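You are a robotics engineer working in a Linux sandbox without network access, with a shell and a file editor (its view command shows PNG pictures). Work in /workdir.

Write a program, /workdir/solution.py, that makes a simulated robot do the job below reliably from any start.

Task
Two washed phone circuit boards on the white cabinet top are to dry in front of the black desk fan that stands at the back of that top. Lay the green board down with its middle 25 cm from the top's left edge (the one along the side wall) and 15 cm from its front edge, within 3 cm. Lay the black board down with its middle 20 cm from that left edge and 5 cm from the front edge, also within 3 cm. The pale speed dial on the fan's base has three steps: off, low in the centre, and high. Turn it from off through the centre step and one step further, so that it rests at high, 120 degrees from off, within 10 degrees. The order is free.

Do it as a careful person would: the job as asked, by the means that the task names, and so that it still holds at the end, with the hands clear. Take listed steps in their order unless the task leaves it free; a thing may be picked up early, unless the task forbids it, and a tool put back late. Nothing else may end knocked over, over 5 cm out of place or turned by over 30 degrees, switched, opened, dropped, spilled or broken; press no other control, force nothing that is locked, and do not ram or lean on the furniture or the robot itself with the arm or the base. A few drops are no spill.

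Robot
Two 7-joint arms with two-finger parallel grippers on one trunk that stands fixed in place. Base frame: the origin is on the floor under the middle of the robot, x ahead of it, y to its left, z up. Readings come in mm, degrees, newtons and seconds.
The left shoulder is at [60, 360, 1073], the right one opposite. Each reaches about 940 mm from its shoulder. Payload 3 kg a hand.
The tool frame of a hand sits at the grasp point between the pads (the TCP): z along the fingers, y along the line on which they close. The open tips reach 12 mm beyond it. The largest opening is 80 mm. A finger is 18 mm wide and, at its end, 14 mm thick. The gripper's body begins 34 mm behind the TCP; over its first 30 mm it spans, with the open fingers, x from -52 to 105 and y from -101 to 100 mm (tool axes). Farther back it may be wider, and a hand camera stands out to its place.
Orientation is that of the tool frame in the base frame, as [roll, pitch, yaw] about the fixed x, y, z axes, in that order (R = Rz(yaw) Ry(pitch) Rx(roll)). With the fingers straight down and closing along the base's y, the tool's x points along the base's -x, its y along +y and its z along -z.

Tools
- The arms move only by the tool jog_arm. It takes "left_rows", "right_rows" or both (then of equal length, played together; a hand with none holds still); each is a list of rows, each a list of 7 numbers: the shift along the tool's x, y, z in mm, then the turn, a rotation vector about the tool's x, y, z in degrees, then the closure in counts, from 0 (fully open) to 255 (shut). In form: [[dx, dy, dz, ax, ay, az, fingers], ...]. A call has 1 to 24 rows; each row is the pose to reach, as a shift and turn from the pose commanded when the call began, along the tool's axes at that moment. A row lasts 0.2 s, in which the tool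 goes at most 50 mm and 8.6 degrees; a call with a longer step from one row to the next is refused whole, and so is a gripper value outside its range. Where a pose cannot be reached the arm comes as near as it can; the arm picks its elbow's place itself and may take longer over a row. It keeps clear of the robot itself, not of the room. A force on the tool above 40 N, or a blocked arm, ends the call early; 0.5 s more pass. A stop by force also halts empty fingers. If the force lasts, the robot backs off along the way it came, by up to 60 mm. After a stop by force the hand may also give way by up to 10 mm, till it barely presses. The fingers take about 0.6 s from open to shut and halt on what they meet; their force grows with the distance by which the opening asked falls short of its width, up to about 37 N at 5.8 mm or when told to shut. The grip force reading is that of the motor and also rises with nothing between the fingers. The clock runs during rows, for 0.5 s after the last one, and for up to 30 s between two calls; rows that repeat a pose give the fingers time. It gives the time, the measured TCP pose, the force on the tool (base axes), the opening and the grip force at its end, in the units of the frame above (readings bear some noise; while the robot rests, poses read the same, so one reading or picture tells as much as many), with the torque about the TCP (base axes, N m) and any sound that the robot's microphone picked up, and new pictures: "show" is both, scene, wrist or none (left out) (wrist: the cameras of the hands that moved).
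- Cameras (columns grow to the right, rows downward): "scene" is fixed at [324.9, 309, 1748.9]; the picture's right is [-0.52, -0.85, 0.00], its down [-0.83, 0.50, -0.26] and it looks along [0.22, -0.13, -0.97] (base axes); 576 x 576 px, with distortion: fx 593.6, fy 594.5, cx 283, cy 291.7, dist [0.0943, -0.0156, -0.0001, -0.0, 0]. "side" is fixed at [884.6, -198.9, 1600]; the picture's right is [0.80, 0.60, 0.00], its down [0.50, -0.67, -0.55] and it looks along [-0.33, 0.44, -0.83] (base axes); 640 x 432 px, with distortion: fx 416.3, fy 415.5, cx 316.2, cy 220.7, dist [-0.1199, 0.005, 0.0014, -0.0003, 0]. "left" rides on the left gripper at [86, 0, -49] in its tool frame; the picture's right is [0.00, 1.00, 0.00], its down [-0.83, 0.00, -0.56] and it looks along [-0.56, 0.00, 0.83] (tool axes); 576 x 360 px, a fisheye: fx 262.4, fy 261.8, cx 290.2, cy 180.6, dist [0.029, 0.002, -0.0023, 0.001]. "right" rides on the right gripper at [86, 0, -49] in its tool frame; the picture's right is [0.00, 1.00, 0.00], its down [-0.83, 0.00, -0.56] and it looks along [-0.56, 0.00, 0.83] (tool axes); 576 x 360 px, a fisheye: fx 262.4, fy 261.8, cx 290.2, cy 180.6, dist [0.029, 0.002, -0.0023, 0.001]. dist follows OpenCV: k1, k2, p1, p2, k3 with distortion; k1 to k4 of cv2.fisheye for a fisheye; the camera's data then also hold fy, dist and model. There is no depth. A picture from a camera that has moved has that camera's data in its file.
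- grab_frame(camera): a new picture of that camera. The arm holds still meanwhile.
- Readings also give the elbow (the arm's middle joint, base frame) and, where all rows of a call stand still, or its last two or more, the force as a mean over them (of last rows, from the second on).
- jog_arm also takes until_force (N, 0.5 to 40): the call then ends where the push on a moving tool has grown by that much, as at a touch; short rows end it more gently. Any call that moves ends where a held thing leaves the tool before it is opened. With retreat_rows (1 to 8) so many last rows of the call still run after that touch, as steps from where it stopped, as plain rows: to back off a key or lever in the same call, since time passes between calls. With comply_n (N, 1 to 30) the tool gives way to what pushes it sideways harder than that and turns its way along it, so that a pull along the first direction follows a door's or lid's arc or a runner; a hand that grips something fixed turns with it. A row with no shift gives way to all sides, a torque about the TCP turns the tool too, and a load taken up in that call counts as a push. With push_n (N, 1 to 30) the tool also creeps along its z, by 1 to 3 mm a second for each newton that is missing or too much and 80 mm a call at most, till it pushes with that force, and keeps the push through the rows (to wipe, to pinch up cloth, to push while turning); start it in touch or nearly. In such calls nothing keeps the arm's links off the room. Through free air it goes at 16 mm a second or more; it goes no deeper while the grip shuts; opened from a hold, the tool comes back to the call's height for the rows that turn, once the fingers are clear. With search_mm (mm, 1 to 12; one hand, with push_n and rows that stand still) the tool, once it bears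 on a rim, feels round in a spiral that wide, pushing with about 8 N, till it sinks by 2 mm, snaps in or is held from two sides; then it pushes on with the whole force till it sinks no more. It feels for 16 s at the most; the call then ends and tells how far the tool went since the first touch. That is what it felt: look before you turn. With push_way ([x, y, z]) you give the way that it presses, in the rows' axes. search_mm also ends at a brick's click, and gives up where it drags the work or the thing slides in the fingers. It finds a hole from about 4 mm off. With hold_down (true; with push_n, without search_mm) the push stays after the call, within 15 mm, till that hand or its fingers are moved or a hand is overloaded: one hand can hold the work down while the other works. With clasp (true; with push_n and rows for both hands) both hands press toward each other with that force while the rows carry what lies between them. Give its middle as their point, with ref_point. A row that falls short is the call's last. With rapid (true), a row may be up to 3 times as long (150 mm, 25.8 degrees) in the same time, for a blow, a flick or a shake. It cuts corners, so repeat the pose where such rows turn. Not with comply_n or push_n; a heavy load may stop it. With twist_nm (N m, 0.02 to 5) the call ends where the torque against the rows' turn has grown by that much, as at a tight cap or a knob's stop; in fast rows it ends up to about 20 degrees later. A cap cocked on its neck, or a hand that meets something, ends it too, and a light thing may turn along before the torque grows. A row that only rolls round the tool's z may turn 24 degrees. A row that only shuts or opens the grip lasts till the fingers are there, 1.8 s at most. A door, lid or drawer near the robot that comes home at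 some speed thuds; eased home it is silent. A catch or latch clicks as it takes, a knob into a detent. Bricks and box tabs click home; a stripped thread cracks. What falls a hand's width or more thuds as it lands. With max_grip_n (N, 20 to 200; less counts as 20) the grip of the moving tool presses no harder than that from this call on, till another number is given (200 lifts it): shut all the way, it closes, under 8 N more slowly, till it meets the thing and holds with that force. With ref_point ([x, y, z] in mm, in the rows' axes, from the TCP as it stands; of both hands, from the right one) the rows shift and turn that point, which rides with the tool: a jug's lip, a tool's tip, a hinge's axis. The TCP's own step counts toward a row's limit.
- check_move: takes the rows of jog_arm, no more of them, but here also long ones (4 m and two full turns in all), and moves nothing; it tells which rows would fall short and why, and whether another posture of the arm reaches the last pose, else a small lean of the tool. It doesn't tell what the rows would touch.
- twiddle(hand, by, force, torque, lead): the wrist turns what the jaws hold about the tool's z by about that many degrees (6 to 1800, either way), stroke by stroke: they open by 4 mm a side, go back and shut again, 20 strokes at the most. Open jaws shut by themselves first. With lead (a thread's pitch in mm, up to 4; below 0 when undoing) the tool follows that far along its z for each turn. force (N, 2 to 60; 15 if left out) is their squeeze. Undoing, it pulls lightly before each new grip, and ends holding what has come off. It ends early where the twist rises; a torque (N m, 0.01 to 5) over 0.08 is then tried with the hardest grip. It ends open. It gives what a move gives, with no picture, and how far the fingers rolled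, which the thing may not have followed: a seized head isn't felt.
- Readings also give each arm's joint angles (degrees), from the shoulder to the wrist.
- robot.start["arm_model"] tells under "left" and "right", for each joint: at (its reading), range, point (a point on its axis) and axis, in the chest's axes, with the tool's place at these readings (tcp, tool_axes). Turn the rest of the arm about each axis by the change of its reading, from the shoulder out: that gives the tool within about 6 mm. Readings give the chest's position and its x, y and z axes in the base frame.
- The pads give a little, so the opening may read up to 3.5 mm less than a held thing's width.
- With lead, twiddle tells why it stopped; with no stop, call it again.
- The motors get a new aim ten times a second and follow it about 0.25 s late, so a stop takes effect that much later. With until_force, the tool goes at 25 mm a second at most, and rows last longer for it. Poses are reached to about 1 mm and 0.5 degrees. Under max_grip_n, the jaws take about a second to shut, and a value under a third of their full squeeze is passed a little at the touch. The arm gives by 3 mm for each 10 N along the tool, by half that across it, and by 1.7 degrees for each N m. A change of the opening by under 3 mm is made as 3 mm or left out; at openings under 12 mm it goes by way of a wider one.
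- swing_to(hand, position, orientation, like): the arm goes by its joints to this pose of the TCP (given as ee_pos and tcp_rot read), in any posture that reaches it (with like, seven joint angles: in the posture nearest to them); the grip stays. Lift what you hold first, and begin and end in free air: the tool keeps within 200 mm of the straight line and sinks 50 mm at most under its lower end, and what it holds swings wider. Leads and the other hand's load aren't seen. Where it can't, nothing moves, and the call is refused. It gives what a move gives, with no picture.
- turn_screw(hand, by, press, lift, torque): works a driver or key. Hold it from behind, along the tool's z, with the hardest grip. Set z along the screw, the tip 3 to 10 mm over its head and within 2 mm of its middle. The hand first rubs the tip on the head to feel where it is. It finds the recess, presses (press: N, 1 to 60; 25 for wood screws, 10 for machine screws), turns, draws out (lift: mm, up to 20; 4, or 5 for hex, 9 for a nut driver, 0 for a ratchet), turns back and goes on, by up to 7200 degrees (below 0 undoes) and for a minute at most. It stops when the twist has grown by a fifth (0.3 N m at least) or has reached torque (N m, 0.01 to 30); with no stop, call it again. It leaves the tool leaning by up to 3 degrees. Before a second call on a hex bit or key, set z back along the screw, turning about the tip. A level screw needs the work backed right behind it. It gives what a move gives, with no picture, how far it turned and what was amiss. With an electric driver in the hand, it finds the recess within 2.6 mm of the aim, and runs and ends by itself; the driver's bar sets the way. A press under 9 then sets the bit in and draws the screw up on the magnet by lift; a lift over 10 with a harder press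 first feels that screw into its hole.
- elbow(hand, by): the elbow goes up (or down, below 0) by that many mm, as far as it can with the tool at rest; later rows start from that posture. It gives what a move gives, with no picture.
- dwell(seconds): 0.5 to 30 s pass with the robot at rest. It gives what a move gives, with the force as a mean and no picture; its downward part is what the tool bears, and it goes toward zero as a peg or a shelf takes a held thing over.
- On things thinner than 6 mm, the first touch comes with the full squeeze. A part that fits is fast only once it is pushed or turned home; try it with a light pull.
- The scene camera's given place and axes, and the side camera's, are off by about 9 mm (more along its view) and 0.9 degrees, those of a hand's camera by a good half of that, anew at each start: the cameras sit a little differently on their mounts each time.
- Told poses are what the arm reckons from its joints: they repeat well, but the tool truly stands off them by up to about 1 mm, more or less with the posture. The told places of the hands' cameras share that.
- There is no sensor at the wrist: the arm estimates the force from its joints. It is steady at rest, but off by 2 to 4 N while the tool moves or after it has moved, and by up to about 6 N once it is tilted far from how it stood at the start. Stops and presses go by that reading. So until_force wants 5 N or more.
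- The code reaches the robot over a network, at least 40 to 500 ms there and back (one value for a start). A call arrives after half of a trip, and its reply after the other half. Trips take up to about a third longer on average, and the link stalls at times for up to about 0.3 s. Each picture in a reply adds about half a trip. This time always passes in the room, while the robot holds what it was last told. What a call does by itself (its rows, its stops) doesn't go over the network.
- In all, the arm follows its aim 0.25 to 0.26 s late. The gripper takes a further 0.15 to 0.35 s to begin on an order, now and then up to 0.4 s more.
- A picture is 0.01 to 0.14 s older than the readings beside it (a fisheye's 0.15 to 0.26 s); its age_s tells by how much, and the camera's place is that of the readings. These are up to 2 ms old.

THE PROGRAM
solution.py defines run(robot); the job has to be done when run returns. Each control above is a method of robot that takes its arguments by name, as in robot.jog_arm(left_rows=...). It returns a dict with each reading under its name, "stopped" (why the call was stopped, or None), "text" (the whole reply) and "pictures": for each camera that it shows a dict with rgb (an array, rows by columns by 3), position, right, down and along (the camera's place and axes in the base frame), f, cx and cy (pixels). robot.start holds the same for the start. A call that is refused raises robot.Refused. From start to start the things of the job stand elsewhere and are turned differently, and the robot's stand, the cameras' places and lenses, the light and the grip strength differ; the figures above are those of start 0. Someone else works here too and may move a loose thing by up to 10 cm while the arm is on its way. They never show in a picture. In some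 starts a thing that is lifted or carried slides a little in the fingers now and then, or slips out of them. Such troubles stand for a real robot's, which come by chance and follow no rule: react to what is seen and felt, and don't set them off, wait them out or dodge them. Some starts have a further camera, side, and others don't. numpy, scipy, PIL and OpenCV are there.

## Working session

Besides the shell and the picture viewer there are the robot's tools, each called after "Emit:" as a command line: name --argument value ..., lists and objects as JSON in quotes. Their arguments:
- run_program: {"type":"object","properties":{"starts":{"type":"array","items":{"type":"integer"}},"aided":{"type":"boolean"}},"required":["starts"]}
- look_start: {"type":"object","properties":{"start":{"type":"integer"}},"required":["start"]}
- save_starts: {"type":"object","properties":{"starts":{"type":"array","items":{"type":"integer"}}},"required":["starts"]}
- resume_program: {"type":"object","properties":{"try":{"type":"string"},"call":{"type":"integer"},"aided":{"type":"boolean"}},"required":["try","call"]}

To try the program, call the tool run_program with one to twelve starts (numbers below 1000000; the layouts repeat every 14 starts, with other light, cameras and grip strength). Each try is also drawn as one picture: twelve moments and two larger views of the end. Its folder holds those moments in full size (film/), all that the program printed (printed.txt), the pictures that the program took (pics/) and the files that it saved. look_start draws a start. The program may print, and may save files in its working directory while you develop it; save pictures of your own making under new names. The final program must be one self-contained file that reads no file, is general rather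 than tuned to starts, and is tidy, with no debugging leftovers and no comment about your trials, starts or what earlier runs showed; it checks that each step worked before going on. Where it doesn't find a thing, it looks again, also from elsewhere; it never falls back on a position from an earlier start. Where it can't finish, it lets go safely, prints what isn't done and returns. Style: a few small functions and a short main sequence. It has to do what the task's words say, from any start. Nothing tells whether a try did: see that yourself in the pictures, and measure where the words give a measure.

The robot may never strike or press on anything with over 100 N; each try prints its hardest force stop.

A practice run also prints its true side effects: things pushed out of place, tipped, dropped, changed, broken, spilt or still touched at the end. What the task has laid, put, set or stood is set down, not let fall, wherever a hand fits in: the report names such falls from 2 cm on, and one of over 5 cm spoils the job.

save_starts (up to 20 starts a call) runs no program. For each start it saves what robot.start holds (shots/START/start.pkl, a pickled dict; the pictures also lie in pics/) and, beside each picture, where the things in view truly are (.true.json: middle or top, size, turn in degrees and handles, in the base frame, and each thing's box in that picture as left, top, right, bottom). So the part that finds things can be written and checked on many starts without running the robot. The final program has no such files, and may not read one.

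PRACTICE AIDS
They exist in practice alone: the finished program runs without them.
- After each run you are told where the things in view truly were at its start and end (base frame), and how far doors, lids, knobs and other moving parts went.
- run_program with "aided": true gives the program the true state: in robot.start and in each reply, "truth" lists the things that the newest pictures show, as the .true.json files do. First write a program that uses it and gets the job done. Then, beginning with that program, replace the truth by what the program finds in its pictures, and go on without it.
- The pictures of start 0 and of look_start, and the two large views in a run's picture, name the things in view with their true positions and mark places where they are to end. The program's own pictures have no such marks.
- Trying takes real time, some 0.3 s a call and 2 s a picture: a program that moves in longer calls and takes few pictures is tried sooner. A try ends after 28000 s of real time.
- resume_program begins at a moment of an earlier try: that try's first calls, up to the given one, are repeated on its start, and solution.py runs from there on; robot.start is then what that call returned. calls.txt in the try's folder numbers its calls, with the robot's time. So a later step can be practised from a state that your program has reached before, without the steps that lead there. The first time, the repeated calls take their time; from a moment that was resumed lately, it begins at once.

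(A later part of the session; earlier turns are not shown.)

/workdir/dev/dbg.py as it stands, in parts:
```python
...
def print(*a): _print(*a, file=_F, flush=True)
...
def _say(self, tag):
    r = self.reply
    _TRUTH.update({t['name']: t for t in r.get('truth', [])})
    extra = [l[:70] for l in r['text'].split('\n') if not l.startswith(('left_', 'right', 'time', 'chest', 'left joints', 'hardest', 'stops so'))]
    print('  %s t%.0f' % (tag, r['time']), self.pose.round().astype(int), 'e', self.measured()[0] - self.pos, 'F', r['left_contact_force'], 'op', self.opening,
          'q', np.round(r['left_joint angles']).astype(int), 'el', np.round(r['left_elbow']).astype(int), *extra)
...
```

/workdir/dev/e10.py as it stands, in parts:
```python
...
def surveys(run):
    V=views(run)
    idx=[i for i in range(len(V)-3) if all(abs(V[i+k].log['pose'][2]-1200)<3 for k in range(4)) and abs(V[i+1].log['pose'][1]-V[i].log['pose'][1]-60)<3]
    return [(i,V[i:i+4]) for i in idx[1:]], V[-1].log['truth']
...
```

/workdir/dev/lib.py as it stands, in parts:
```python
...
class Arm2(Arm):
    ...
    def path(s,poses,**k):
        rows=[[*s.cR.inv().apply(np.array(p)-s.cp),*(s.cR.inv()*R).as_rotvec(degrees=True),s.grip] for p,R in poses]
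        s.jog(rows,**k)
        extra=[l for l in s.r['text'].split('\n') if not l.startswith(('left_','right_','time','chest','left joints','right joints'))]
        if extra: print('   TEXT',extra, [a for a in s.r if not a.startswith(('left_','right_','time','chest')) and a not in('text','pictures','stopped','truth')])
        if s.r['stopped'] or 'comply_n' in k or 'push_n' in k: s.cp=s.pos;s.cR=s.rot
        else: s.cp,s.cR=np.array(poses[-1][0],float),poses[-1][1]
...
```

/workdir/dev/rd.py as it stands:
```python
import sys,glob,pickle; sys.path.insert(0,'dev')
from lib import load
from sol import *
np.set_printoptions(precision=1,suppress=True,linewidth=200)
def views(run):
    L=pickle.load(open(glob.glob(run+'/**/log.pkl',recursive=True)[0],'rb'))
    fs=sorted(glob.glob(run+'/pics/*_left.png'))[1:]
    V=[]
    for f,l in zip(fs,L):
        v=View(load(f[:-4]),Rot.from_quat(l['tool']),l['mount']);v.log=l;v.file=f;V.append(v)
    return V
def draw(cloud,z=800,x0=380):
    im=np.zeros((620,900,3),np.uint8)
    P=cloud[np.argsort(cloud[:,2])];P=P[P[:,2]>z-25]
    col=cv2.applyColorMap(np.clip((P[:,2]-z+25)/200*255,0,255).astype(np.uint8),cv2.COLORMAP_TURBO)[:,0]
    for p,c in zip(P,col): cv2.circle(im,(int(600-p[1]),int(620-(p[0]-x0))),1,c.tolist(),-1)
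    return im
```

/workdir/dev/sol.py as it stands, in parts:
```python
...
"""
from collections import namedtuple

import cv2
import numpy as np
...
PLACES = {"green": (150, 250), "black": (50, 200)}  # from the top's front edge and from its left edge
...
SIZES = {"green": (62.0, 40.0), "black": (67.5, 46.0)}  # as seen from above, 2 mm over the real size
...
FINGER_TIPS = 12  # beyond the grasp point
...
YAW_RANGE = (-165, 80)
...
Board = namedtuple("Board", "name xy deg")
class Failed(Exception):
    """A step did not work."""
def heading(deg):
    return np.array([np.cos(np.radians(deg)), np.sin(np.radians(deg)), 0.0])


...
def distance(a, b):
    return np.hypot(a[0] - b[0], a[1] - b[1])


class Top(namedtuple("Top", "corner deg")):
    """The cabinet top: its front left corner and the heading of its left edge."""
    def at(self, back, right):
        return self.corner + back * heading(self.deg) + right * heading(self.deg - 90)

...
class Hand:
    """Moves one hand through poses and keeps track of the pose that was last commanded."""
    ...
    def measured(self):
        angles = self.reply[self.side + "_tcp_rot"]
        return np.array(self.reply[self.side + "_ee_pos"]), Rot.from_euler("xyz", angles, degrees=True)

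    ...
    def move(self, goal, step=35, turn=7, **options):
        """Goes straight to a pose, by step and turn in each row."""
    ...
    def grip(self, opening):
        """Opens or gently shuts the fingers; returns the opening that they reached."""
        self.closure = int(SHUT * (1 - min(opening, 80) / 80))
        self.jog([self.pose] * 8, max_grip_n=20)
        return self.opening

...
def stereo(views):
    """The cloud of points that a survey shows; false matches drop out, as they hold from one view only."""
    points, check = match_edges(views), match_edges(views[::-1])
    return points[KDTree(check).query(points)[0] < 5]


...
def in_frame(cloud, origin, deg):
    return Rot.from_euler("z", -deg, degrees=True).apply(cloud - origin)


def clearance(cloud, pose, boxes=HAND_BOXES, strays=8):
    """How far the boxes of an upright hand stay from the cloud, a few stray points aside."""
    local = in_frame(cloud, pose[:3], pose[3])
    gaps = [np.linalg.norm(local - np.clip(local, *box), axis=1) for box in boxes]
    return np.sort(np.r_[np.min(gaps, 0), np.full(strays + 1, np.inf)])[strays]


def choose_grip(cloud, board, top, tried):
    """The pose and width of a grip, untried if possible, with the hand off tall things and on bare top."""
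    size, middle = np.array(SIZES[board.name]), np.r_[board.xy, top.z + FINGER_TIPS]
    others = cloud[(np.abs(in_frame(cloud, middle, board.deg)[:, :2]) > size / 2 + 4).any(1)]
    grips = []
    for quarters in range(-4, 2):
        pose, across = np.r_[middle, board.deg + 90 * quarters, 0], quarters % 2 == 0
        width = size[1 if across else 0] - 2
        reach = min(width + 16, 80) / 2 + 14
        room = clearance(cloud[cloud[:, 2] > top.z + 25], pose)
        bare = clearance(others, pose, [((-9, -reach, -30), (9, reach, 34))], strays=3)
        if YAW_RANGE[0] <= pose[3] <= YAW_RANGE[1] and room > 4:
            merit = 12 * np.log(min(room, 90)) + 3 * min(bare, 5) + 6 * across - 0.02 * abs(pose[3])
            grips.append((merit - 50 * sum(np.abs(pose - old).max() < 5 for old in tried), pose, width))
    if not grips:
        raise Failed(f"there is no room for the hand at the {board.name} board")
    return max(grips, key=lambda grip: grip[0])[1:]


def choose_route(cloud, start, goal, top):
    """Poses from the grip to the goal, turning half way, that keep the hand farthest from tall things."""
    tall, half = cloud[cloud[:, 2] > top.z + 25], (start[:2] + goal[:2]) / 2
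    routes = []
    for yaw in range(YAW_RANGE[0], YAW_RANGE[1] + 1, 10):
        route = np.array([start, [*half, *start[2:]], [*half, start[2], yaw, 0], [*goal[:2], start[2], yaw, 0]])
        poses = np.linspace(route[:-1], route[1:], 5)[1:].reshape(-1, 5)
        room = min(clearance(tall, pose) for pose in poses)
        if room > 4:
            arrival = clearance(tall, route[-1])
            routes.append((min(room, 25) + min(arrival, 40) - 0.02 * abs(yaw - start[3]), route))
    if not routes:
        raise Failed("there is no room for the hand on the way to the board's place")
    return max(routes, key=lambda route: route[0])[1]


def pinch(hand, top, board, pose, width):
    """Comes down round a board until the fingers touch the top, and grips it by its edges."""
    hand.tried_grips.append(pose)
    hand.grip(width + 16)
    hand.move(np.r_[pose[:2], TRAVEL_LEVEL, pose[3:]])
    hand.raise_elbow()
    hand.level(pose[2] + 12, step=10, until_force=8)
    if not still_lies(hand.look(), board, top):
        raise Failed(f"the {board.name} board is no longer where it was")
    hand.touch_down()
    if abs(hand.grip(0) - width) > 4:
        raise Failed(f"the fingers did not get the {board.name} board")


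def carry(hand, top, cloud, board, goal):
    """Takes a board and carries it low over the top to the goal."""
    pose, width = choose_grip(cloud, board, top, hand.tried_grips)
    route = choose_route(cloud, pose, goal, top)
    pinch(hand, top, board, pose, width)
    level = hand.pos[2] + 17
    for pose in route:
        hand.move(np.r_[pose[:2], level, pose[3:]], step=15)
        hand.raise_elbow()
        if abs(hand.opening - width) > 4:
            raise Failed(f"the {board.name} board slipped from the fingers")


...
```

```bash
cd /workdir && python3 - <<'E'
p='dev/sol.py'; s=open(p).read()
a=s.index("def choose_grip("); b=s.index("def pinch(")
s=s[:a]+'''def choose_grip(cloud, board, top, tried):
    """The pose and width of a grip, untried if possible, that keeps off tall things and stands on bare top."""
    size, middle = np.array(SIZES[board.name]), np.r_[board.xy, top.z + FINGER_TIPS]
    tall = cloud[cloud[:, 2] > top.z + 25]
    others = cloud[(np.abs(in_frame(cloud, middle, board.deg)[:, :2]) > size / 2 + 4).any(1)]
    grips = []
    for quarters, off_centre in product(range(-4, 2), (0, -0.22, 0.22)):
        yaw, across = board.deg + 90 * quarters, quarters % 2 == 0
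        length, width = (size if across else size[::-1]) - 2
        pose = np.r_[middle + off_centre * length * heading(yaw), yaw, 0]
        reach = min(width + 16, 80) / 2 + 14
        room = clearance(tall, pose)
        bare = clearance(others, pose, [((-9, -reach, -30), (9, reach, 34))], strays=3)
        if YAW_RANGE[0] <= yaw <= YAW_RANGE[1] and room > 4:
            merit = 12 * np.log(min(room, 90)) + 3 * min(bare, 5) + 6 * across - 30 * abs(off_centre) - abs(yaw) / 50
            grips.append((merit - 50 * sum(np.abs(pose - old).max() < 5 for old in tried), pose, width))
    if not grips:
        raise Failed(f"there is no room for the hand at the {board.name} board")
    return max(grips, key=lambda grip: grip[0])[1:]


def choose_route(cloud, board, start, goal, top):
    """Poses from the grip to the goal, turning half way, that keep the hand farthest from tall things."""
    tall, half = cloud[cloud[:, 2] > top.z + 25], (start[:2] + goal[:2]) / 2
    off_centre = (start[:2] - board.xy) @ heading(start[3])[:2]
    routes = []
    for yaw in range(YAW_RANGE[0], YAW_RANGE[1] + 1, 10):
        end = (goal + off_centre * heading(yaw))[:2]
        route = np.array([start, [*half, *start[2:]], [*half, start[2], yaw, 0], [*end, start[2], yaw, 0]])
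        poses = np.linspace(route[:-1], route[1:], 5)[1:].reshape(-1, 5)
        room = min(clearance(tall, pose) for pose in poses)
        if room > 4:
            arrival = clearance(tall, route[-1])
            routes.append((min(room, 25) + min(arrival, 40) - abs(yaw - start[3]) / 50, route))
    if not routes:
        raise Failed("there is no room for the hand on the way to the board's place")
    return max(routes, key=lambda route: route[0])[1]


'''+s[b:]
s=s.replace("choose_route(cloud, pose, goal, top)","choose_route(cloud, board, pose, goal, top)")
s=s.replace("from collections import namedtuple\n","from collections import namedtuple\nfrom itertools import product\n")
open(p,'w').write(s)
E
cat > dev/e11.py <<'E'
import sys; sys.path.insert(0,'dev')
from rd import *
from e10 import surveys
for run in sorted(glob.glob(sys.argv[1])):
    S,T=surveys(run); dx=T['desk fan speed dial']['centre'][0]-787
    top=Top(np.array([450+dx,530,800.]),0)
    for i,vs in S:
        c=stereo(vs); out=[]
        for n in SIZES:
            t=[t for k,t in vs[-1].log['truth'].items() if n+' board' in k][0]
            b=Board(n,np.array(t['centre'][:2]),t['yaw']%180); g=top.at(*PLACES[n])
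            if distance(b.xy,g)<15: continue
            try:
                p,w=choose_grip(c,b,top,[]); r=choose_route(c,b,p,g,top)
                out.append(f"{n} {b.xy} y{p[3]:.0f} w{w:.0f} off{distance(p,b.xy):.0f} room{clearance(c,p):.0f} ->y{r[-1][3]:.0f} {clearance(c,r[-1]):.0f}")
            except Failed as e: out.append(f"{n} {e}")
        if out: print(run[5:],i,' | '.join(out))
E
python3 dev/e11.py 'runs/011_start*'
```

```text
011_start1 8 green [657. 143.] y-83 w38 off0 room35 ->y-45 44 | black [499. 119.] y-13 w44 off0 room51 ->y25 41
011_start1 13 green [657. 143.] y-83 w38 off0 room45 ->y-45 44 | black [531.  61.] y-10 w44 off0 room49 ->y25 40
011_start1 18 green [657. 143.] y-83 w38 off0 room30 ->y-45 42
011_start1 22 green [657. 143.] y-83 w38 off0 room50 ->y-45 47
011_start2 8 green [635. 142.] y73 w38 off0 room24 ->y75 44 | black [550. 104.] y-3 w66 off0 room44 ->y25 41
011_start2 13 green [635. 142.] y73 w38 off0 room25 ->y75 45
011_start3 8 green [763. 139.] y-25 w60 off0 room15 ->y-45 40 | black [661. 166.] y-40 w44 off0 room38 ->y25 41
011_start3 13 green [763. 139.] y-25 w60 off0 room14 ->y-45 39
011_start4 8 green [691. 102.] y-7 w38 off13 room15 ->y45 41 | black [599. 132.] y-57 w66 off0 room39 ->y45 42
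011_start4 13 green [691. 102.] y-7 w38 off13 room19 ->y45 39 | black [579. 208.] y34 w44 off0 room39 ->y35 41
011_start4 18 green [691. 102.] y-97 w60 off0 room18 ->y-45 44 | black [567. 138.] y33 w44 off0 room45 ->y35 46
011_start4 23 green [691. 102.] y-7 w38 off13 room13 ->y55 30 | black [547. 308.] y35 w44 off0 room34 ->y55 34
011_start4 28 green [691. 102.] y-7 w38 off13 room15 ->y-45 40
011_start4 32 green [691. 102.] y-7 w38 off13 room18 ->y45 43
011_start5 8 green [660. 161.] y-57 w38 off0 room37 ->y-45 39 | black [555. 139.] y-45 w44 off0 room48 ->y15 41
011_start5 13 green [660. 161.] y-57 w38 off13 room47 ->y45 44 | black [581. 197.] y-44 w44 off0 room48 ->y15 40
011_start5 18 green [660. 161.] y-57 w38 off0 room37 ->y-45 43
```

```bash
cd /workdir && cat dev/sol.py dev/dbg.py > solution.py; cat dev/sm.py
```

```text
"""compact summary of dbg.txt of runs"""
import sys,re,glob
for run in sorted(glob.glob(sys.argv[1]),key=lambda s:int(s.split('start')[1])):
    L=open(run+'/dbg.txt').read().replace('np.float64','').replace('array','').replace('np.int64','').split('\n')
    num=lambda s:[float(x) for x in re.findall(r'-?\d+\.?\d*',s)]
    el=[num(re.search(r' el \[(.*?)\]',l).group(1)) for l in L if ' el [' in l]
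    q=[num(re.search(r' q \[(.*?)\]',l).group(1)) for l in L if ' q [' in l]
    out=[run[5:],'ely<=%d'%max(e[1] for e in el),'q7<=%d'%max(a[6] for a in q)];prev=''
    for l in L:
        if '[calibrate' in l: out.append('z%.1f'%num(l)[-1])
        if '[choose_grip' in l: n=num(l.split(']',1)[1]);out.append('\n    grip(%d,%d y%d w%d room%d)'%(n[0],n[1],n[3],n[5],n[6]))
        if '[choose_route' in l: n=num(l.split(']',1)[1]);out.append('to y%d room%d'%(n[3],n[5]))
        if 'force on the tool changed' in l: n=num(l);out.append('T%.0f'%n[3])
        elif 'stopped' in l and l.startswith('  J'): out.append('STOP:'+l.split('hand)')[-1][:30])
        if 'leant' in l: out.append('LEANT'+l.split('leant')[1][:30])
        if l.startswith('Look') and 'stopped' not in l or l.startswith(('Giv','Not')): out.append('<'+l[14:60]+'>')
        if '[fit_knob' in l: n=num(l.split(']',1)[1]);out.append(('\n    ' if 'spot_knob' in prev else '')+'K(%.1f,%.1f,%d)'%(n[0],n[1],n[3]))
        if 'click' in l: out.append('click')
        prev=l
    F=[num(re.search(r' F \[(.*?)\]',l).group(1)) for l in L if re.search(r' 45\] e',l)]
    if F: out.append('Fdial%.0f'%max(sum(x*x for x in f)**.5 for f in F))
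    print(*out)
```

Emit:
run_program --starts '[3,4,6,7,8]' --aided true

```text
start 3: the program ran to its end; ended at 302 s after 144 calls; force stops 0; side effects: none; picture: runs/012_start3/film.png
truly, at the start (base frame, mm): water-damaged green board middle [763.0, 139.0, 802.0], turned -115.0 degrees; spares cabinet top top [700.0, 190.0, 800.0], turned -90.0 degrees; water-damaged black board middle [661.0, 166.0, 802.0], turned 140.0 degrees; desk fan speed dial middle [887.0, 353.0, 847.0], turned to 0.0 degrees (shut 0.0, open 120.0); spray bottle trigger middle [668.0, 484.0, 1025.0], turned to -0.0 degrees (shut 0.0, open 20.0); antistatic brush middle [568.0, -1.0, 804.0], turned -86.0 degrees; clear beaker middle [645.0, -95.0, 853.0], turned -90.0 degrees; flux remover spray middle [680.0, 450.0, 935.0], turned -70.0 degrees; bath start key middle [779.0, -26.0, 850.0], slid to -0.0 (shut 0.0, open 2.0); grey tool pot middle [750.0, -110.0, 840.0], turned -90.0 degrees; bath lid middle [858.0, 0.0, 915.0], turned to -0.0 degrees (shut 0.0, open 105.0); ultrasonic bath middle [852.0, 0.0, 855.0], turned -90.0 degrees; blue opening pick middle [638.0, -215.0, 750.0], turned -81.0 degrees; batteries drawer middle [714.0, 8.0, 677.0], slid to 0.0 (shut 0.0, open 340.0); blue opening pick middle [679.0, -214.0, 750.0], turned -100.0 degrees; blue opening pick middle [719.0, -215.0, 750.0], turned -95.0 degrees
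truly, at the end (base frame, mm): water-damaged green board middle [692.0, 279.0, 802.0], turned -115.0 degrees; spares cabinet top top [700.0, 190.0, 800.0], turned -90.0 degrees; water-damaged black board middle [595.0, 333.0, 802.0], turned -165.0 degrees; desk fan speed dial middle [887.0, 353.0, 847.0], turned to 120.0 degrees (shut 0.0, open 120.0); spray bottle trigger middle [668.0, 484.0, 1025.0], turned to -0.0 degrees (shut 0.0, open 20.0); desk fan vanes middle [915.0, 360.0, 1065.0], turned to 298904.2 degrees (shut 0.0, open 180.0); bath lid middle [858.0, 0.0, 915.0], turned to -0.0 degrees (shut 0.0, open 105.0); bath start key middle [779.0, -26.0, 850.0], slid to -0.0 (shut 0.0, open 2.0); clear beaker middle [645.0, -95.0, 853.0], turned -90.0 degrees; antistatic brush middle [568.0, -1.0, 804.0], turned -86.0 degrees; flux remover spray middle [680.0, 450.0, 935.0], turned -70.0 degrees
truly, parts that move: desk fan speed dial turns from 0 (shut) to 120 (open) degrees: 0 at the start, 0 to 120 on the way, 120 at the end; spray bottle trigger turns from 0 (shut) to 20 (open) degrees: -0 at the start, -0 to -0 on the way, -0 at the end; bath start key slides from 0 (shut) to 2 (open) mm: -0 at the start, -0 to -0 on the way, -0 at the end; bath lid turns from 0 (shut) to 105 (open) degrees: -0 at the start, -0 to -0 on the way, -0 at the end; batteries drawer slides from 0 (shut) to 340 (open) mm: 0 at the start, 0 to 0 on the way, 0 at the end; desk fan vanes turns from 0 (shut) to 180 (open) degrees: 0 at the start, 0 to 298904 on the way, 298904 at the end; dial turns from 0 (shut) to 355 (open) degrees: 0 at the start, 0 to 0 on the way, 0 at the end; screens drawer slides from 0 (shut) to 340 (open) mm: 0 at the start, 0 to 0 on the way, 0 at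 the end

start 4: the program ran to its end; ended at 378 s after 186 calls; force stops 0; side effects: none; picture: runs/012_start4/film.png
truly, at the start (base frame, mm): water-damaged green board middle [691.0, 102.0, 802.0], turned -7.0 degrees; spares cabinet top top [650.0, 190.0, 800.0], turned -90.0 degrees; water-damaged black board middle [599.0, 132.0, 802.0], turned -147.0 degrees; desk fan speed dial middle [837.0, 353.0, 847.0], turned to 0.0 degrees (shut 0.0, open 120.0); clear beaker middle [595.0, -95.0, 853.0], turned -90.0 degrees; antistatic brush middle [518.0, -1.0, 804.0], turned -86.0 degrees; spray bottle trigger middle [618.0, 484.0, 1025.0], turned to -0.0 degrees (shut 0.0, open 20.0); grey tool pot middle [700.0, -110.0, 840.0], turned -90.0 degrees; flux remover spray middle [630.0, 450.0, 935.0], turned -70.0 degrees; bath start key middle [729.0, -26.0, 850.0], slid to -0.0 (shut 0.0, open 2.0); blue opening pick middle [588.0, -215.0, 750.0], turned -81.0 degrees; bath lid middle [808.0, 0.0, 915.0], turned to -0.0 degrees (shut 0.0, open 105.0); blue opening pick middle [629.0, -214.0, 750.0], turned -100.0 degrees; ultrasonic bath middle [802.0, 0.0, 855.0], turned -90.0 degrees; blue opening pick middle [669.0, -214.0, 750.0], turned -95.0 degrees; batteries drawer middle [664.0, 8.0, 677.0], slid to 0.0 (shut 0.0, open 340.0)
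truly, at the end (base frame, mm): water-damaged green board middle [645.0, 283.0, 802.0], turned 45.0 degrees; spares cabinet top top [650.0, 190.0, 800.0], turned -90.0 degrees; water-damaged black board middle [543.0, 332.0, 802.0], turned -145.0 degrees; desk fan speed dial middle [837.0, 352.0, 847.0], turned to 120.0 degrees (shut 0.0, open 120.0); spray bottle trigger middle [618.0, 484.0, 1025.0], turned to -0.0 degrees (shut 0.0, open 20.0); desk fan vanes middle [865.0, 360.0, 1065.0], turned to 259294.8 degrees (shut 0.0, open 180.0); bath lid middle [808.0, 0.0, 915.0], turned to -0.0 degrees (shut 0.0, open 105.0); bath start key middle [729.0, -26.0, 850.0], slid to -0.0 (shut 0.0, open 2.0); clear beaker middle [595.0, -95.0, 853.0], turned -90.0 degrees; antistatic brush middle [518.0, -1.0, 804.0], turned -86.0 degrees; warmer switch middle [587.0, -436.0, 783.0], slid to -0.0 (shut 0.0, open 16.0); flux remover spray middle [630.0, 450.0, 935.0], turned -70.0 degrees
truly, parts that move: desk fan speed dial turns from 0 (shut) to 120 (open) degrees: 0 at the start, 0 to 120 on the way, 120 at the end; spray bottle trigger turns from 0 (shut) to 20 (open) degrees: -0 at the start, -0 to -0 on the way, -0 at the end; bath start key slides from 0 (shut) to 2 (open) mm: -0 at the start, -0 to -0 on the way, -0 at the end; bath lid turns from 0 (shut) to 105 (open) degrees: -0 at the start, -0 to -0 on the way, -0 at the end; batteries drawer slides from 0 (shut) to 340 (open) mm: 0 at the start, 0 to 0 on the way, 0 at the end; warmer switch slides from 0 (shut) to 16 (open) mm: -0 at the start, -0 to -0 on the way, -0 at the end; desk fan vanes turns from 0 (shut) to 180 (open) degrees: 0 at the start, 0 to 259295 on the way, 259295 at the end; dial turns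 from 0 (shut) to 355 (open) degrees: 0 at the start, 0 to 0 on the way, 0 at the end

start 6: the program ran to its end; ended at 286 s after 144 calls; force stops 0; side effects: none; picture: runs/012_start6/film.png
truly, at the start (base frame, mm): water-damaged green board middle [662.0, 131.0, 802.0], turned 178.0 degrees; spares cabinet top top [600.0, 190.0, 800.0], turned -90.0 degrees; water-damaged black board middle [540.0, 101.0, 802.0], turned 26.0 degrees; desk fan speed dial middle [787.0, 353.0, 847.0], turned to 0.0 degrees (shut 0.0, open 120.0); spray bottle trigger middle [567.0, 484.0, 1025.0], turned to -0.0 degrees (shut 0.0, open 20.0); flux remover spray middle [580.0, 450.0, 935.0], turned -70.0 degrees; clear beaker middle [545.0, -95.0, 853.0], turned -90.0 degrees; antistatic brush middle [468.0, -1.0, 804.0], turned -86.0 degrees; desk fan vanes middle [815.0, 360.0, 1065.0], turned to 0.0 degrees (shut 0.0, open 180.0); grey tool pot middle [650.0, -110.0, 840.0], turned -90.0 degrees; bath start key middle [679.0, -26.0, 850.0], slid to -0.0 (shut 0.0, open 2.0); desk fan middle [855.0, 371.0, 999.0], turned -75.0 degrees; bath lid middle [758.0, 0.0, 915.0], turned to -0.0 degrees (shut 0.0, open 105.0); blue opening pick middle [538.0, -215.0, 750.0], turned -81.0 degrees; blue opening pick middle [579.0, -214.0, 750.0], turned -100.0 degrees; ultrasonic bath middle [752.0, 0.0, 855.0], turned -90.0 degrees
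truly, at the end (base frame, mm): water-damaged green board middle [597.0, 283.0, 802.0], turned 145.0 degrees; spares cabinet top top [600.0, 190.0, 800.0], turned -90.0 degrees; water-damaged black board middle [496.0, 330.0, 802.0], turned 25.0 degrees; desk fan speed dial middle [787.0, 353.0, 847.0], turned to 120.0 degrees (shut 0.0, open 120.0); spray bottle trigger middle [567.0, 484.0, 1025.0], turned to -0.0 degrees (shut 0.0, open 20.0); desk fan vanes middle [815.0, 360.0, 1065.0], turned to 283791.7 degrees (shut 0.0, open 180.0); bath lid middle [758.0, 0.0, 915.0], turned to -0.0 degrees (shut 0.0, open 105.0); warmer switch middle [537.0, -436.0, 783.0], slid to -0.0 (shut 0.0, open 16.0); bath start key middle [679.0, -26.0, 850.0], slid to -0.0 (shut 0.0, open 2.0); clear beaker middle [545.0, -95.0, 853.0], turned -90.0 degrees; antistatic brush middle [468.0, -1.0, 804.0], turned -86.0 degrees; screen warmer middle [620.0, -370.0, 785.0], turned -90.0 degrees; blue opening pick middle [538.0, -215.0, 750.0], turned -81.0 degrees; flux remover spray middle [580.0, 450.0, 935.0], turned -70.0 degrees; ultrasonic bath middle [752.0, 0.0, 855.0], turned -90.0 degrees
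truly, parts that move: desk fan speed dial turns from 0 (shut) to 120 (open) degrees: 0 at the start, 0 to 120 on the way, 120 at the end; spray bottle trigger turns from 0 (shut) to 20 (open) degrees: -0 at the start, -0 to -0 on the way, -0 at the end; desk fan vanes turns from 0 (shut) to 180 (open) degrees: 0 at the start, 0 to 283792 on the way, 283792 at the end; bath start key slides from 0 (shut) to 2 (open) mm: -0 at the start, -0 to -0 on the way, -0 at the end; bath lid turns from 0 (shut) to 105 (open) degrees: -0 at the start, -0 to -0 on the way, -0 at the end; warmer switch slides from 0 (shut) to 16 (open) mm: -0 at the start, -0 to -0 on the way, -0 at the end; batteries drawer slides from 0 (shut) to 340 (open) mm: 0 at the start, 0 to 0 on the way, 0 at the end; dial turns from 0 (shut) to 355 (open) degrees: 0 at the start, 0 to 0 on the way, 0 at the end

start 7: the program ran to its end; ended at 352 s after 144 calls; force stops 0; side effects: none; picture: runs/012_start7/film.png
truly, at the start (base frame, mm): water-damaged green board middle [648.0, 173.0, 802.0], turned -94.0 degrees; spares cabinet top top [600.0, 190.0, 800.0], turned -90.0 degrees; water-damaged black board middle [544.0, 136.0, 802.0], turned 175.0 degrees; desk fan speed dial middle [787.0, 353.0, 847.0], turned to 0.0 degrees (shut 0.0, open 120.0); spray bottle trigger middle [568.0, 484.0, 1025.0], turned to -0.0 degrees (shut 0.0, open 20.0); flux remover spray middle [580.0, 450.0, 935.0], turned -70.0 degrees; bath start key middle [679.0, -26.0, 850.0], slid to -0.0 (shut 0.0, open 2.0); clear beaker middle [545.0, -95.0, 853.0], turned -90.0 degrees; bath lid middle [758.0, 0.0, 915.0], turned to -0.0 degrees (shut 0.0, open 105.0); grey tool pot middle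 [650.0, -110.0, 840.0], turned -90.0 degrees; ultrasonic bath middle [752.0, 0.0, 855.0], turned -90.0 degrees; antistatic brush middle [468.0, -1.0, 804.0], turned -86.0 degrees; blue opening pick middle [579.0, -214.0, 750.0], turned -100.0 degrees; blue opening pick middle [619.0, -214.0, 750.0], turned -95.0 degrees; blue opening pick middle [538.0, -215.0, 750.0], turned -81.0 degrees; desk fan vanes middle [815.0, 360.0, 1065.0], turned to 0.0 degrees (shut 0.0, open 180.0)
truly, at the end (base frame, mm): water-damaged green board middle [598.0, 278.0, 802.0], turned 44.0 degrees; spares cabinet top top [600.0, 190.0, 800.0], turned -90.0 degrees; water-damaged black board middle [497.0, 330.0, 802.0], turned -165.0 degrees; desk fan speed dial middle [787.0, 353.0, 847.0], turned to 120.0 degrees (shut 0.0, open 120.0); desk fan vanes middle [815.0, 360.0, 1065.0], turned to 321180.3 degrees (shut 0.0, open 180.0); spray bottle trigger middle [568.0, 484.0, 1025.0], turned to -0.0 degrees (shut 0.0, open 20.0); bath lid middle [758.0, 0.0, 915.0], turned to -0.0 degrees (shut 0.0, open 105.0); warmer switch middle [537.0, -436.0, 783.0], slid to -0.0 (shut 0.0, open 16.0); bath start key middle [679.0, -26.0, 850.0], slid to -0.0 (shut 0.0, open 2.0); clear beaker middle [545.0, -95.0, 853.0], turned -90.0 degrees; antistatic brush middle [468.0, -1.0, 804.0], turned -86.0 degrees; screen warmer middle [620.0, -370.0, 785.0], turned -90.0 degrees; blue opening pick middle [538.0, -215.0, 750.0], turned -81.0 degrees; flux remover spray middle [580.0, 450.0, 935.0], turned -70.0 degrees; ultrasonic bath middle [752.0, 0.0, 855.0], turned -90.0 degrees
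truly, parts that move: desk fan speed dial turns from 0 (shut) to 120 (open) degrees: 0 at the start, 0 to 120 on the way, 120 at the end; spray bottle trigger turns from 0 (shut) to 20 (open) degrees: -0 at the start, -0 to -0 on the way, -0 at the end; bath start key slides from 0 (shut) to 2 (open) mm: -0 at the start, -0 to -0 on the way, -0 at the end; bath lid turns from 0 (shut) to 105 (open) degrees: -0 at the start, -0 to -0 on the way, -0 at the end; desk fan vanes turns from 0 (shut) to 180 (open) degrees: 0 at the start, 0 to 321180 on the way, 321180 at the end; warmer switch slides from 0 (shut) to 16 (open) mm: -0 at the start, -0 to -0 on the way, -0 at the end; batteries drawer slides from 0 (shut) to 340 (open) mm: 0 at the start, 0 to 0 on the way, 0 at the end; dial turns from 0 (shut) to 355 (open) degrees: 0 at the start, 0 to 0 on the way, 0 at the end

start 8: the program ran to its end; ended at 372 s after 180 calls; force stops 0; side effects: none; picture: runs/012_start8/film.png
truly, at the start (base frame, mm): water-damaged green board middle [686.0, 111.0, 802.0], turned 20.0 degrees; spares cabinet top top [650.0, 190.0, 800.0], turned -90.0 degrees; water-damaged black board middle [549.0, 132.0, 802.0], turned -60.0 degrees; desk fan speed dial middle [837.0, 353.0, 847.0], turned to 0.0 degrees (shut 0.0, open 120.0); antistatic brush middle [518.0, -1.0, 804.0], turned -86.0 degrees; clear beaker middle [595.0, -95.0, 853.0], turned -90.0 degrees; spray bottle trigger middle [617.0, 484.0, 1025.0], turned to -0.0 degrees (shut 0.0, open 20.0); flux remover spray middle [630.0, 450.0, 935.0], turned -70.0 degrees; grey tool pot middle [700.0, -110.0, 840.0], turned -90.0 degrees; bath start key middle [729.0, -26.0, 850.0], slid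 to -0.0 (shut 0.0, open 2.0); blue opening pick middle [588.0, -215.0, 750.0], turned -81.0 degrees; blue opening pick middle [629.0, -214.0, 750.0], turned -100.0 degrees; bath lid middle [808.0, 0.0, 915.0], turned to -0.0 degrees (shut 0.0, open 105.0); blue opening pick middle [669.0, -214.0, 750.0], turned -95.0 degrees; ultrasonic bath middle [802.0, 0.0, 855.0], turned -90.0 degrees
truly, at the end (base frame, mm): water-damaged green board middle [644.0, 280.0, 802.0], turned 135.0 degrees; spares cabinet top top [650.0, 190.0, 800.0], turned -90.0 degrees; water-damaged black board middle [545.0, 329.0, 802.0], turned -65.0 degrees; desk fan speed dial middle [837.0, 353.0, 847.0], turned to 120.0 degrees (shut 0.0, open 120.0); spray bottle trigger middle [617.0, 484.0, 1025.0], turned to -0.0 degrees (shut 0.0, open 20.0); desk fan vanes middle [864.0, 361.0, 1065.0], turned to 273034.6 degrees (shut 0.0, open 180.0); bath lid middle [808.0, 0.0, 915.0], turned to -0.0 degrees (shut 0.0, open 105.0); bath start key middle [729.0, -26.0, 850.0], slid to -0.0 (shut 0.0, open 2.0); clear beaker middle [595.0, -95.0, 853.0], turned -90.0 degrees; antistatic brush middle [518.0, -1.0, 804.0], turned -86.0 degrees; warmer switch middle [587.0, -436.0, 783.0], slid to -0.0 (shut 0.0, open 16.0); flux remover spray middle [630.0, 450.0, 935.0], turned -70.0 degrees; ultrasonic bath middle [802.0, 0.0, 855.0], turned -90.0 degrees
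truly, parts that move: desk fan speed dial turns from 0 (shut) to 120 (open) degrees: 0 at the start, 0 to 120 on the way, 120 at the end; spray bottle trigger turns from 0 (shut) to 20 (open) degrees: -0 at the start, -0 to -0 on the way, -0 at the end; bath start key slides from 0 (shut) to 2 (open) mm: -0 at the start, -0 to -0 on the way, -0 at the end; bath lid turns from 0 (shut) to 105 (open) degrees: -0 at the start, -0 to -0 on the way, -0 at the end; warmer switch slides from 0 (shut) to 16 (open) mm: -0 at the start, -0 to -0 on the way, -0 at the end; desk fan vanes turns from 0 (shut) to 180 (open) degrees: 0 at the start, 0 to 273035 on the way, 273035 at the end; dial turns from 0 (shut) to 355 (open) degrees: 0 at the start, 0 to 0 on the way, 0 at the end; batteries drawer slides from 0 (shut) to 340 (open) mm: 0 at the start, 0 to 0 on the way, 0 at the end
```

```bash
cd /workdir; python3 dev/sm.py 'runs/012_start*' | cut -c1-260
```

```text
012_start3 ely<=377 q7<=101 z801.5 
    grip(660,166 y-39 w44 room36) to y15 room46 T812 T812 
    grip(762,139 y65 w38 room19) to y65 room38 T812 T812 K(888.7,354.9,24) K(887.7,353.9,18) click click K(888.2,354.4,72) K(887.7,353.9,72) Fdial7
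012_start4 ely<=368 q7<=106 z801.2 
    grip(599,131 y34 w44 room39) to y35 room44 T813 STOP:: the held thing left the tool 
    grip(562,265 y36 w44 room36) to y35 room36 < the black board is no longer where it was.> 
    grip(615,283 y35 w44 room33) to y35 room36 T813 T814 
    grip(679,104 y-7 w38 room13) to y45 room36 T813 T813 K(839.7,354.7,21) K(839.2,354.2,18) click click K(838.2,353.2,72) K(839.7,353.2,72) Fdial6
012_start6 ely<=370 q7<=119 z802.3 
    grip(540,101 y26 w44 room43) to y25 room43 T813 T813 
    grip(663,130 y-91 w60 room29) to y-125 room32 T814 T814 K(788.6,354.6,24) K(788.6,354.6,18) click click K(789.6,353.1,75) K(790.1,354.1,72) Fdial5
012_start7 ely<=412 q7<=107 z800.7 
    grip(545,133 y-5 w44 room44) to y15 room41 T812 T812 
    grip(650,184 y-93 w38 room44) to y45 room44 T812 T812 K(789.5,352.3,21) K(789.5,352.3,21) click click K(790.0,351.3,72) K(790.0,351.8,75) Fdial6
012_start8 ely<=396 q7<=100 z802.6 
    grip(551,132 y-59 w44 room38) to y15 room41 < the black board is no longer where it was.> 
    grip(539,211 y29 w65 room38) to y25 room38 T813 T814 
    grip(687,113 y-69 w60 room25) to y-45 room37 T813 STOP:: the held thing left the tool 
    grip(683,121 y-70 w60 room32) to y45 room38 T813 T814 K(837.8,355.0,21) K(837.3,356.0,18) click click K(839.8,357.0,72) K(837.8,355.5,72) Fdial5
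```

View /workdir/runs/012_start3/film.png

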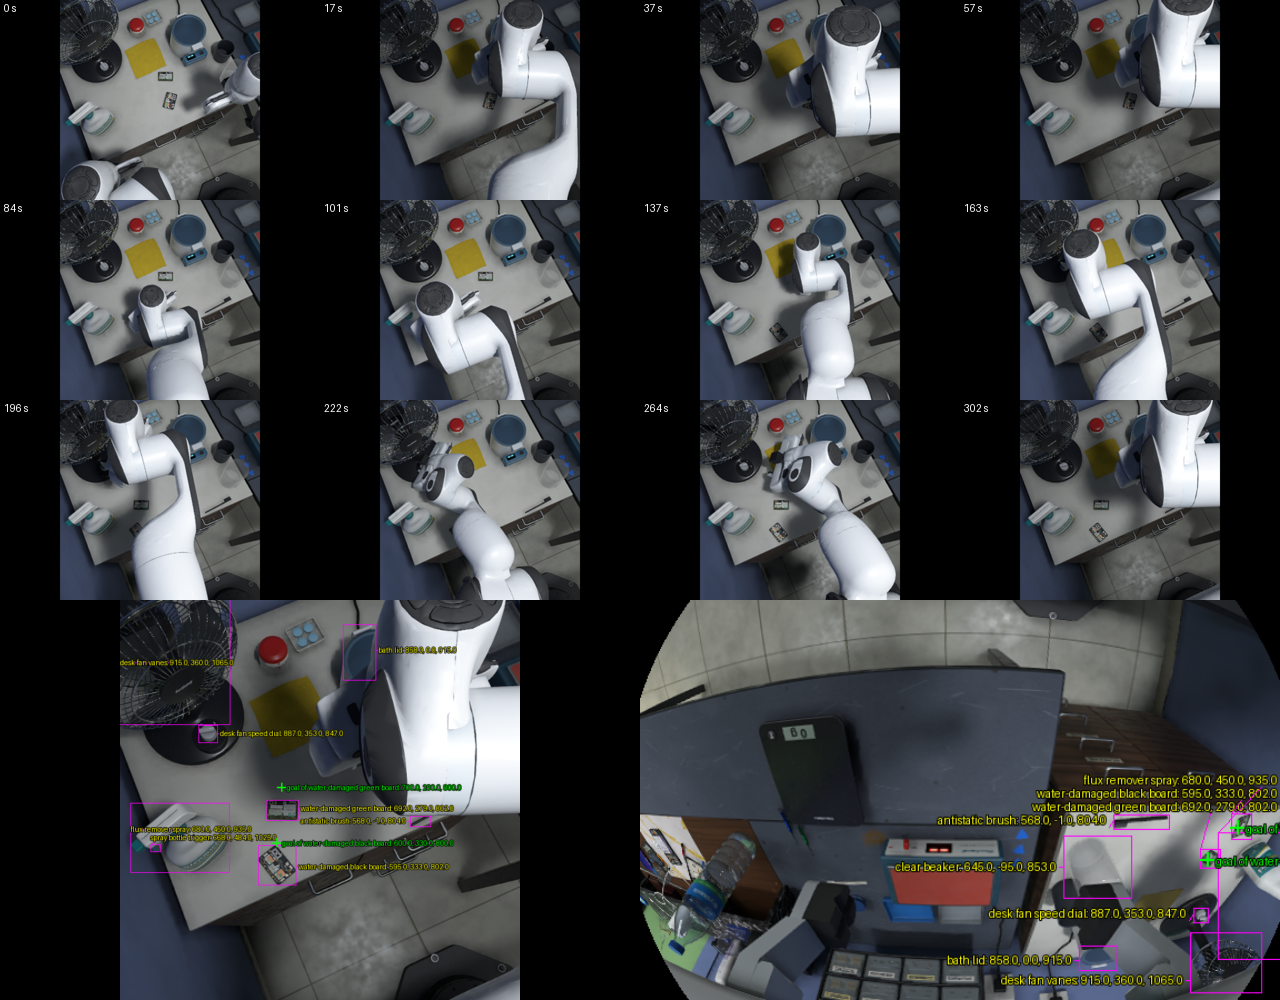

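```bash
cd /workdir && python3 - <<'E'
import re
for run in ('012_start7','012_start8'):
    L=[l for l in open(f'runs/{run}/dbg.txt') if ' el [' in l]
    ys=[int(re.search(r' el \[(.*?)\]',l).group(1).split()[1]) for l in L]
    for i,l in enumerate(L):
        if max(ys[max(0,i-1):i+2])>385: print(run[-1],re.sub(r' e \[.*?\] F \[.*?\]','',l)[:130].rstrip())
E
```

```text
7   J t328 [ 672  247 1050   40    0] op 79.9 q [ 34  15 -26 103   8  63  46] el [ 209  303 1358]
7   J t331 [ 489  170 1200    0    0] op 79.9 q [ 42 -18 -16 118  -5  79  28] el [  60  390 1398]
7   J t333 [ 489  230 1200    0    0] op 79.9 q [ 42 -22 -21 121  -8  80  24] el [  45  412 1395]
7   J t336 [ 549  170 1200    0    0] op 79.9 q [ 43  -7 -21 107  -2  80  23] el [ 106  356 1396]
8   E t116 [542 271 830  25   0] op 64.1 q [-17  18  25 139 -18  26  49] el [ 234  376 1349] left hand out of reach, approached as f
8   J t118 [545 330 830  25   0] op 64.1 q [-22  18  24 140 -17  25  41] el [ 228  393 1351]
8   E t119 [545 330 830  25   0] op 64.1 q [-22  18  24 140 -17  25  41] el [ 228  393 1351] left hand out of reach, approached as f
8   J t121 [545 330 830  25   0] op 64.1 q [-22  18  24 140 -17  25  41] el [ 228  393 1351]
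8   J t124 [544 330 814  25   0] op 64.1 q [-21  20  22 139 -19  23  42] el [ 240  396 1343] stopped in row 11 (left hand): the forc
8   J t126 [544 330 814  25   0] op 80.1 q [-21  20  22 139 -19  23  42] el [ 240  396 1343]
8   J t129 [ 544  330 1050   25    0] op 80.1 q [-25 -10  27 132   6  57  24] el [  89  332 1397]
```

```bash
cd /workdir && python3 - <<'E'
import re,glob,numpy as np
num=lambda s:np.array([float(x) for x in re.findall(r'-?\d+\.?\d*',s)])
rows=[]
for f in sorted(glob.glob('runs/01[12]_start*/dbg.txt')):
    prev=None
    for l in open(f):
        if ' el [' not in l: continue
        p=num(re.search(r't\d+ \[(.*?)\]',l).group(1)); e=num(re.search(r' el \[(.*?)\]',l).group(1)); q=num(re.search(r' q \[(.*?)\]',l).group(1))
        d=p[:2]-[60,360]; d/=np.linalg.norm(d); off=(e[:2]-[60,360])@[-d[1],d[0]]
        if l.startswith('  E') and abs(prev)>15: rows.append((round(prev),round(off),int(q[1])))
        prev=off
print(sorted(rows))
E
grep -n 'E t' runs/012_start7/dbg.txt | tail -3 | cut -c1-260; grep -n ' t29[0-9]\| t3[0-3][0-9]' runs/012_start7/dbg.txt | sed -e 's/ e \[.*\] op/ op/' | cut -c1-120 | tail -14
```

```text
[(-83, -65, -21), (-51, -51, -15), (-50, -50, -15), (-43, -43, -24), (-38, -38, -24), (-35, -35, 24), (-33, -33, 22), (-31, -31, 28), (-31, -31, 28), (-31, -31, 33), (-30, -30, 23), (-29, -29, 15), (-28, -28, -23), (-26, -26, -10), (-23, -23, 13), (-21, -21, -8), (-20, -20, -7), (-19, -19, -17), (-19, -19, -6), (-19, -18, -5), (-18, -18, -5), (-17, -17, -14), (-17, -17, -14), (-17, -17, -6), (-15, -15, -13), (16, 16, 13), (16, 16, 16), (17, 17, 7), (17, 17, 8), (17, 17, 11), (17, 17, 14), (17, 17, 18), (17, 17, 22), (19, 19, 16), (19, 19, 17), (20, 20, 15), (20, 20, 20), (20, 20, 20), (21, 21, 11), (22, 22, 11), (22, 22, 16), (22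, 22, 17), (22, 22, 23), (22, 22, 34), (23, 22, 25), (23, 23, 9), (23, 24, 17), (24, 24, 11), (26, 25, 16), (26, 26, 17), (26, 26, 27), (27, 27, 19), (27, 27, 21), (27, 27, 23), (27, 27, 27), (27, 27, 29), (27, 27, 33), (27, 27, 39), (28, 28, 19), (28, 28, 21), (28, 28, 27), (28, 29, 28), (29, 29, 16), (29, 29, 28), (29, 29, 36), (32, 32, 28), (33, 33, 17), (33, 33, 17), (34, 34, 27), (34, 34, 32), (38, 37, 34), (38, 38, 23), (38, 38, 35), (39, 39, 17), (39, 39, 18), (40, 40, 40), (43, 43, 18), (43, 43, 30), (45, 45, 29), (46, 19, 15), (46, 46, 18), (47, 47, 18), (47, 47, 18), (48, 15, 23), (48, 48, 18), (49, 49, 35), (52, 52, 20), (53, 53, 25), (55, 26, 41), (60, 30, 35), (60, 32, 32), (62, 29, 34), (62, 38, 18), (64, 35, 29), (65, 37, 25), (66, 39, 23), (69, 49, 29), (70, 51, 27), (75, 54, 26), (80, 59, 26), (81, 58, 30), (87, 67, 28), (95, 20, 23)]
116:  E t312 [ 652  177 1094   52    0] e [-0.8 -0.7  0.4] F [-0.2, -0.1, -0.6] op 55.5 q [ 40  13 -25 100   5  69  66] el [ 191  295 1365] left hand out of reach, approached as far as the arm can: row 1
124:  E t325 [ 672  247 1050   40    0] e [-0.1  0.  -0.2] F [0.2, 0.2, -0.9] op 55.5 q [ 34  15 -26 103   8  63  46] el [ 209  303 1358] left hand out of reach, approached as far as the arm can: row 1
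132:  E t352 [ 525  135 1200    0    0] e [-0.7 -0.7  0. ] F [1.9, 0.5, 1.0] op 79.9 q [ 45  -9 -18 110  -3  79  28] el [  97  358 1397] left hand out of reach, approached as far as the arm can: row 1
113:  J t307 [708 248 934  52  45] op 55.5 q [ 55  32 -42 113 -42  34 106] el [ 231  214 1310]
114:  J t309 [ 652  177 1094   52    0] op 55.5 q [ 40  12 -25 100   5  69  66] el [ 191  295 1365]
115:  J t311 [ 652  177 1094   52    0] op 55.5 q [ 40  13 -25 100   5  69  66] el [ 191  295 1365]
116:  E t312 [ 652  177 1094   52    0] op 55.5 q [ 40  13 -25 100   5  69  66] el [ 191  295 1365] left hand out of rea
117:  J t315 [ 549  230 1100    0    0] op 55.5 q [ 39  -9 -23 124  -4  64  18] el [  99  370 1397]
119:  J t318 [ 643  198 1099   45    0] op 55.5 q [ 37  10 -23 103   4  68  57] el [ 182  309 1372]
121:  J t321 [ 673  248 1029   40    0] op 55.5 q [ 34  17 -26 105   9  60  45] el [ 214  299 1355]
123:  J t324 [ 672  247 1050   40    0] op 55.5 q [ 34  15 -26 103   8  63  46] el [ 209  303 1358]
124:  E t325 [ 672  247 1050   40    0] op 55.5 q [ 34  15 -26 103   8  63  46] el [ 209  303 1358] left hand out of rea
125:  J t328 [ 672  247 1050   40    0] op 79.9 q [ 34  15 -26 103   8  63  46] el [ 209  303 1358]
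126:  J t331 [ 489  170 1200    0    0] op 79.9 q [ 42 -18 -16 118  -5  79  28] el [  60  390 1398]
127:  J t333 [ 489  230 1200    0    0] op 79.9 q [ 42 -22 -21 121  -8  80  24] el [  45  412 1395]
128:  J t336 [ 549  170 1200    0    0] op 79.9 q [ 43  -7 -21 107  -2  80  23] el [ 106  356 1396]
129:  J t338 [ 524  135 1200    0    0] op 79.9 q [ 45  -9 -17 109  -3  79  28] el [  98  357 1397]
```

```bash
cd /workdir && grep -n '32[3-9]\.' runs/012_start7/calls.txt; python3 - <<'E'
s=open('dev/sol.py').read()+open('dev/dbg.py').read()
s+='''
def sq(hand):
    r=hand.reply; q=r["left_joint angles"]
    hand.reply=hand.robot.swing_to(hand="left",position=list(r["left_ee_pos"]),orientation=list(r["left_tcp_rot"]),like=[q[0]+q[2],q[1],0,q[3],0,q[5],q[6]])
    _say(hand,'S'); print(hand.reply['text'][:300])
    hand.pos,hand.rot=hand.measured()
def run(robot):
    h=Hand(robot,"left"); _say(h,'0')
    sq(h)
    for p in ([489,170,1200,0,0],[489,300,1200,0,0],[440,230,1200,0,0],[540,120,1050,-150,0]):
        h.move(p)
    sq(h)
    h.move([540,120,1000,-150,0]); h.move([520,230,1000,-150,0]); h.move([520,230,1000,15,0]); h.move([500,330,1000,15,0]); h.move([500,330,1050,15,0])
    sq(h); sq(h)
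    h.move([540,120,1050,75,0]); sq(h)
    h.move([540,120,900,75,0]); h.move([520,230,900,75,0]); h.move([520,230,900,15,0]); h.move([500,330,900,15,0]); h.move([500,330,1050,15,0])
'''
open('solution.py','w').write(s)
E
```

```text
132:132 323.6 s jog_arm
133:133 324.8 s elbow
134:134 327.8 s jog_arm
```

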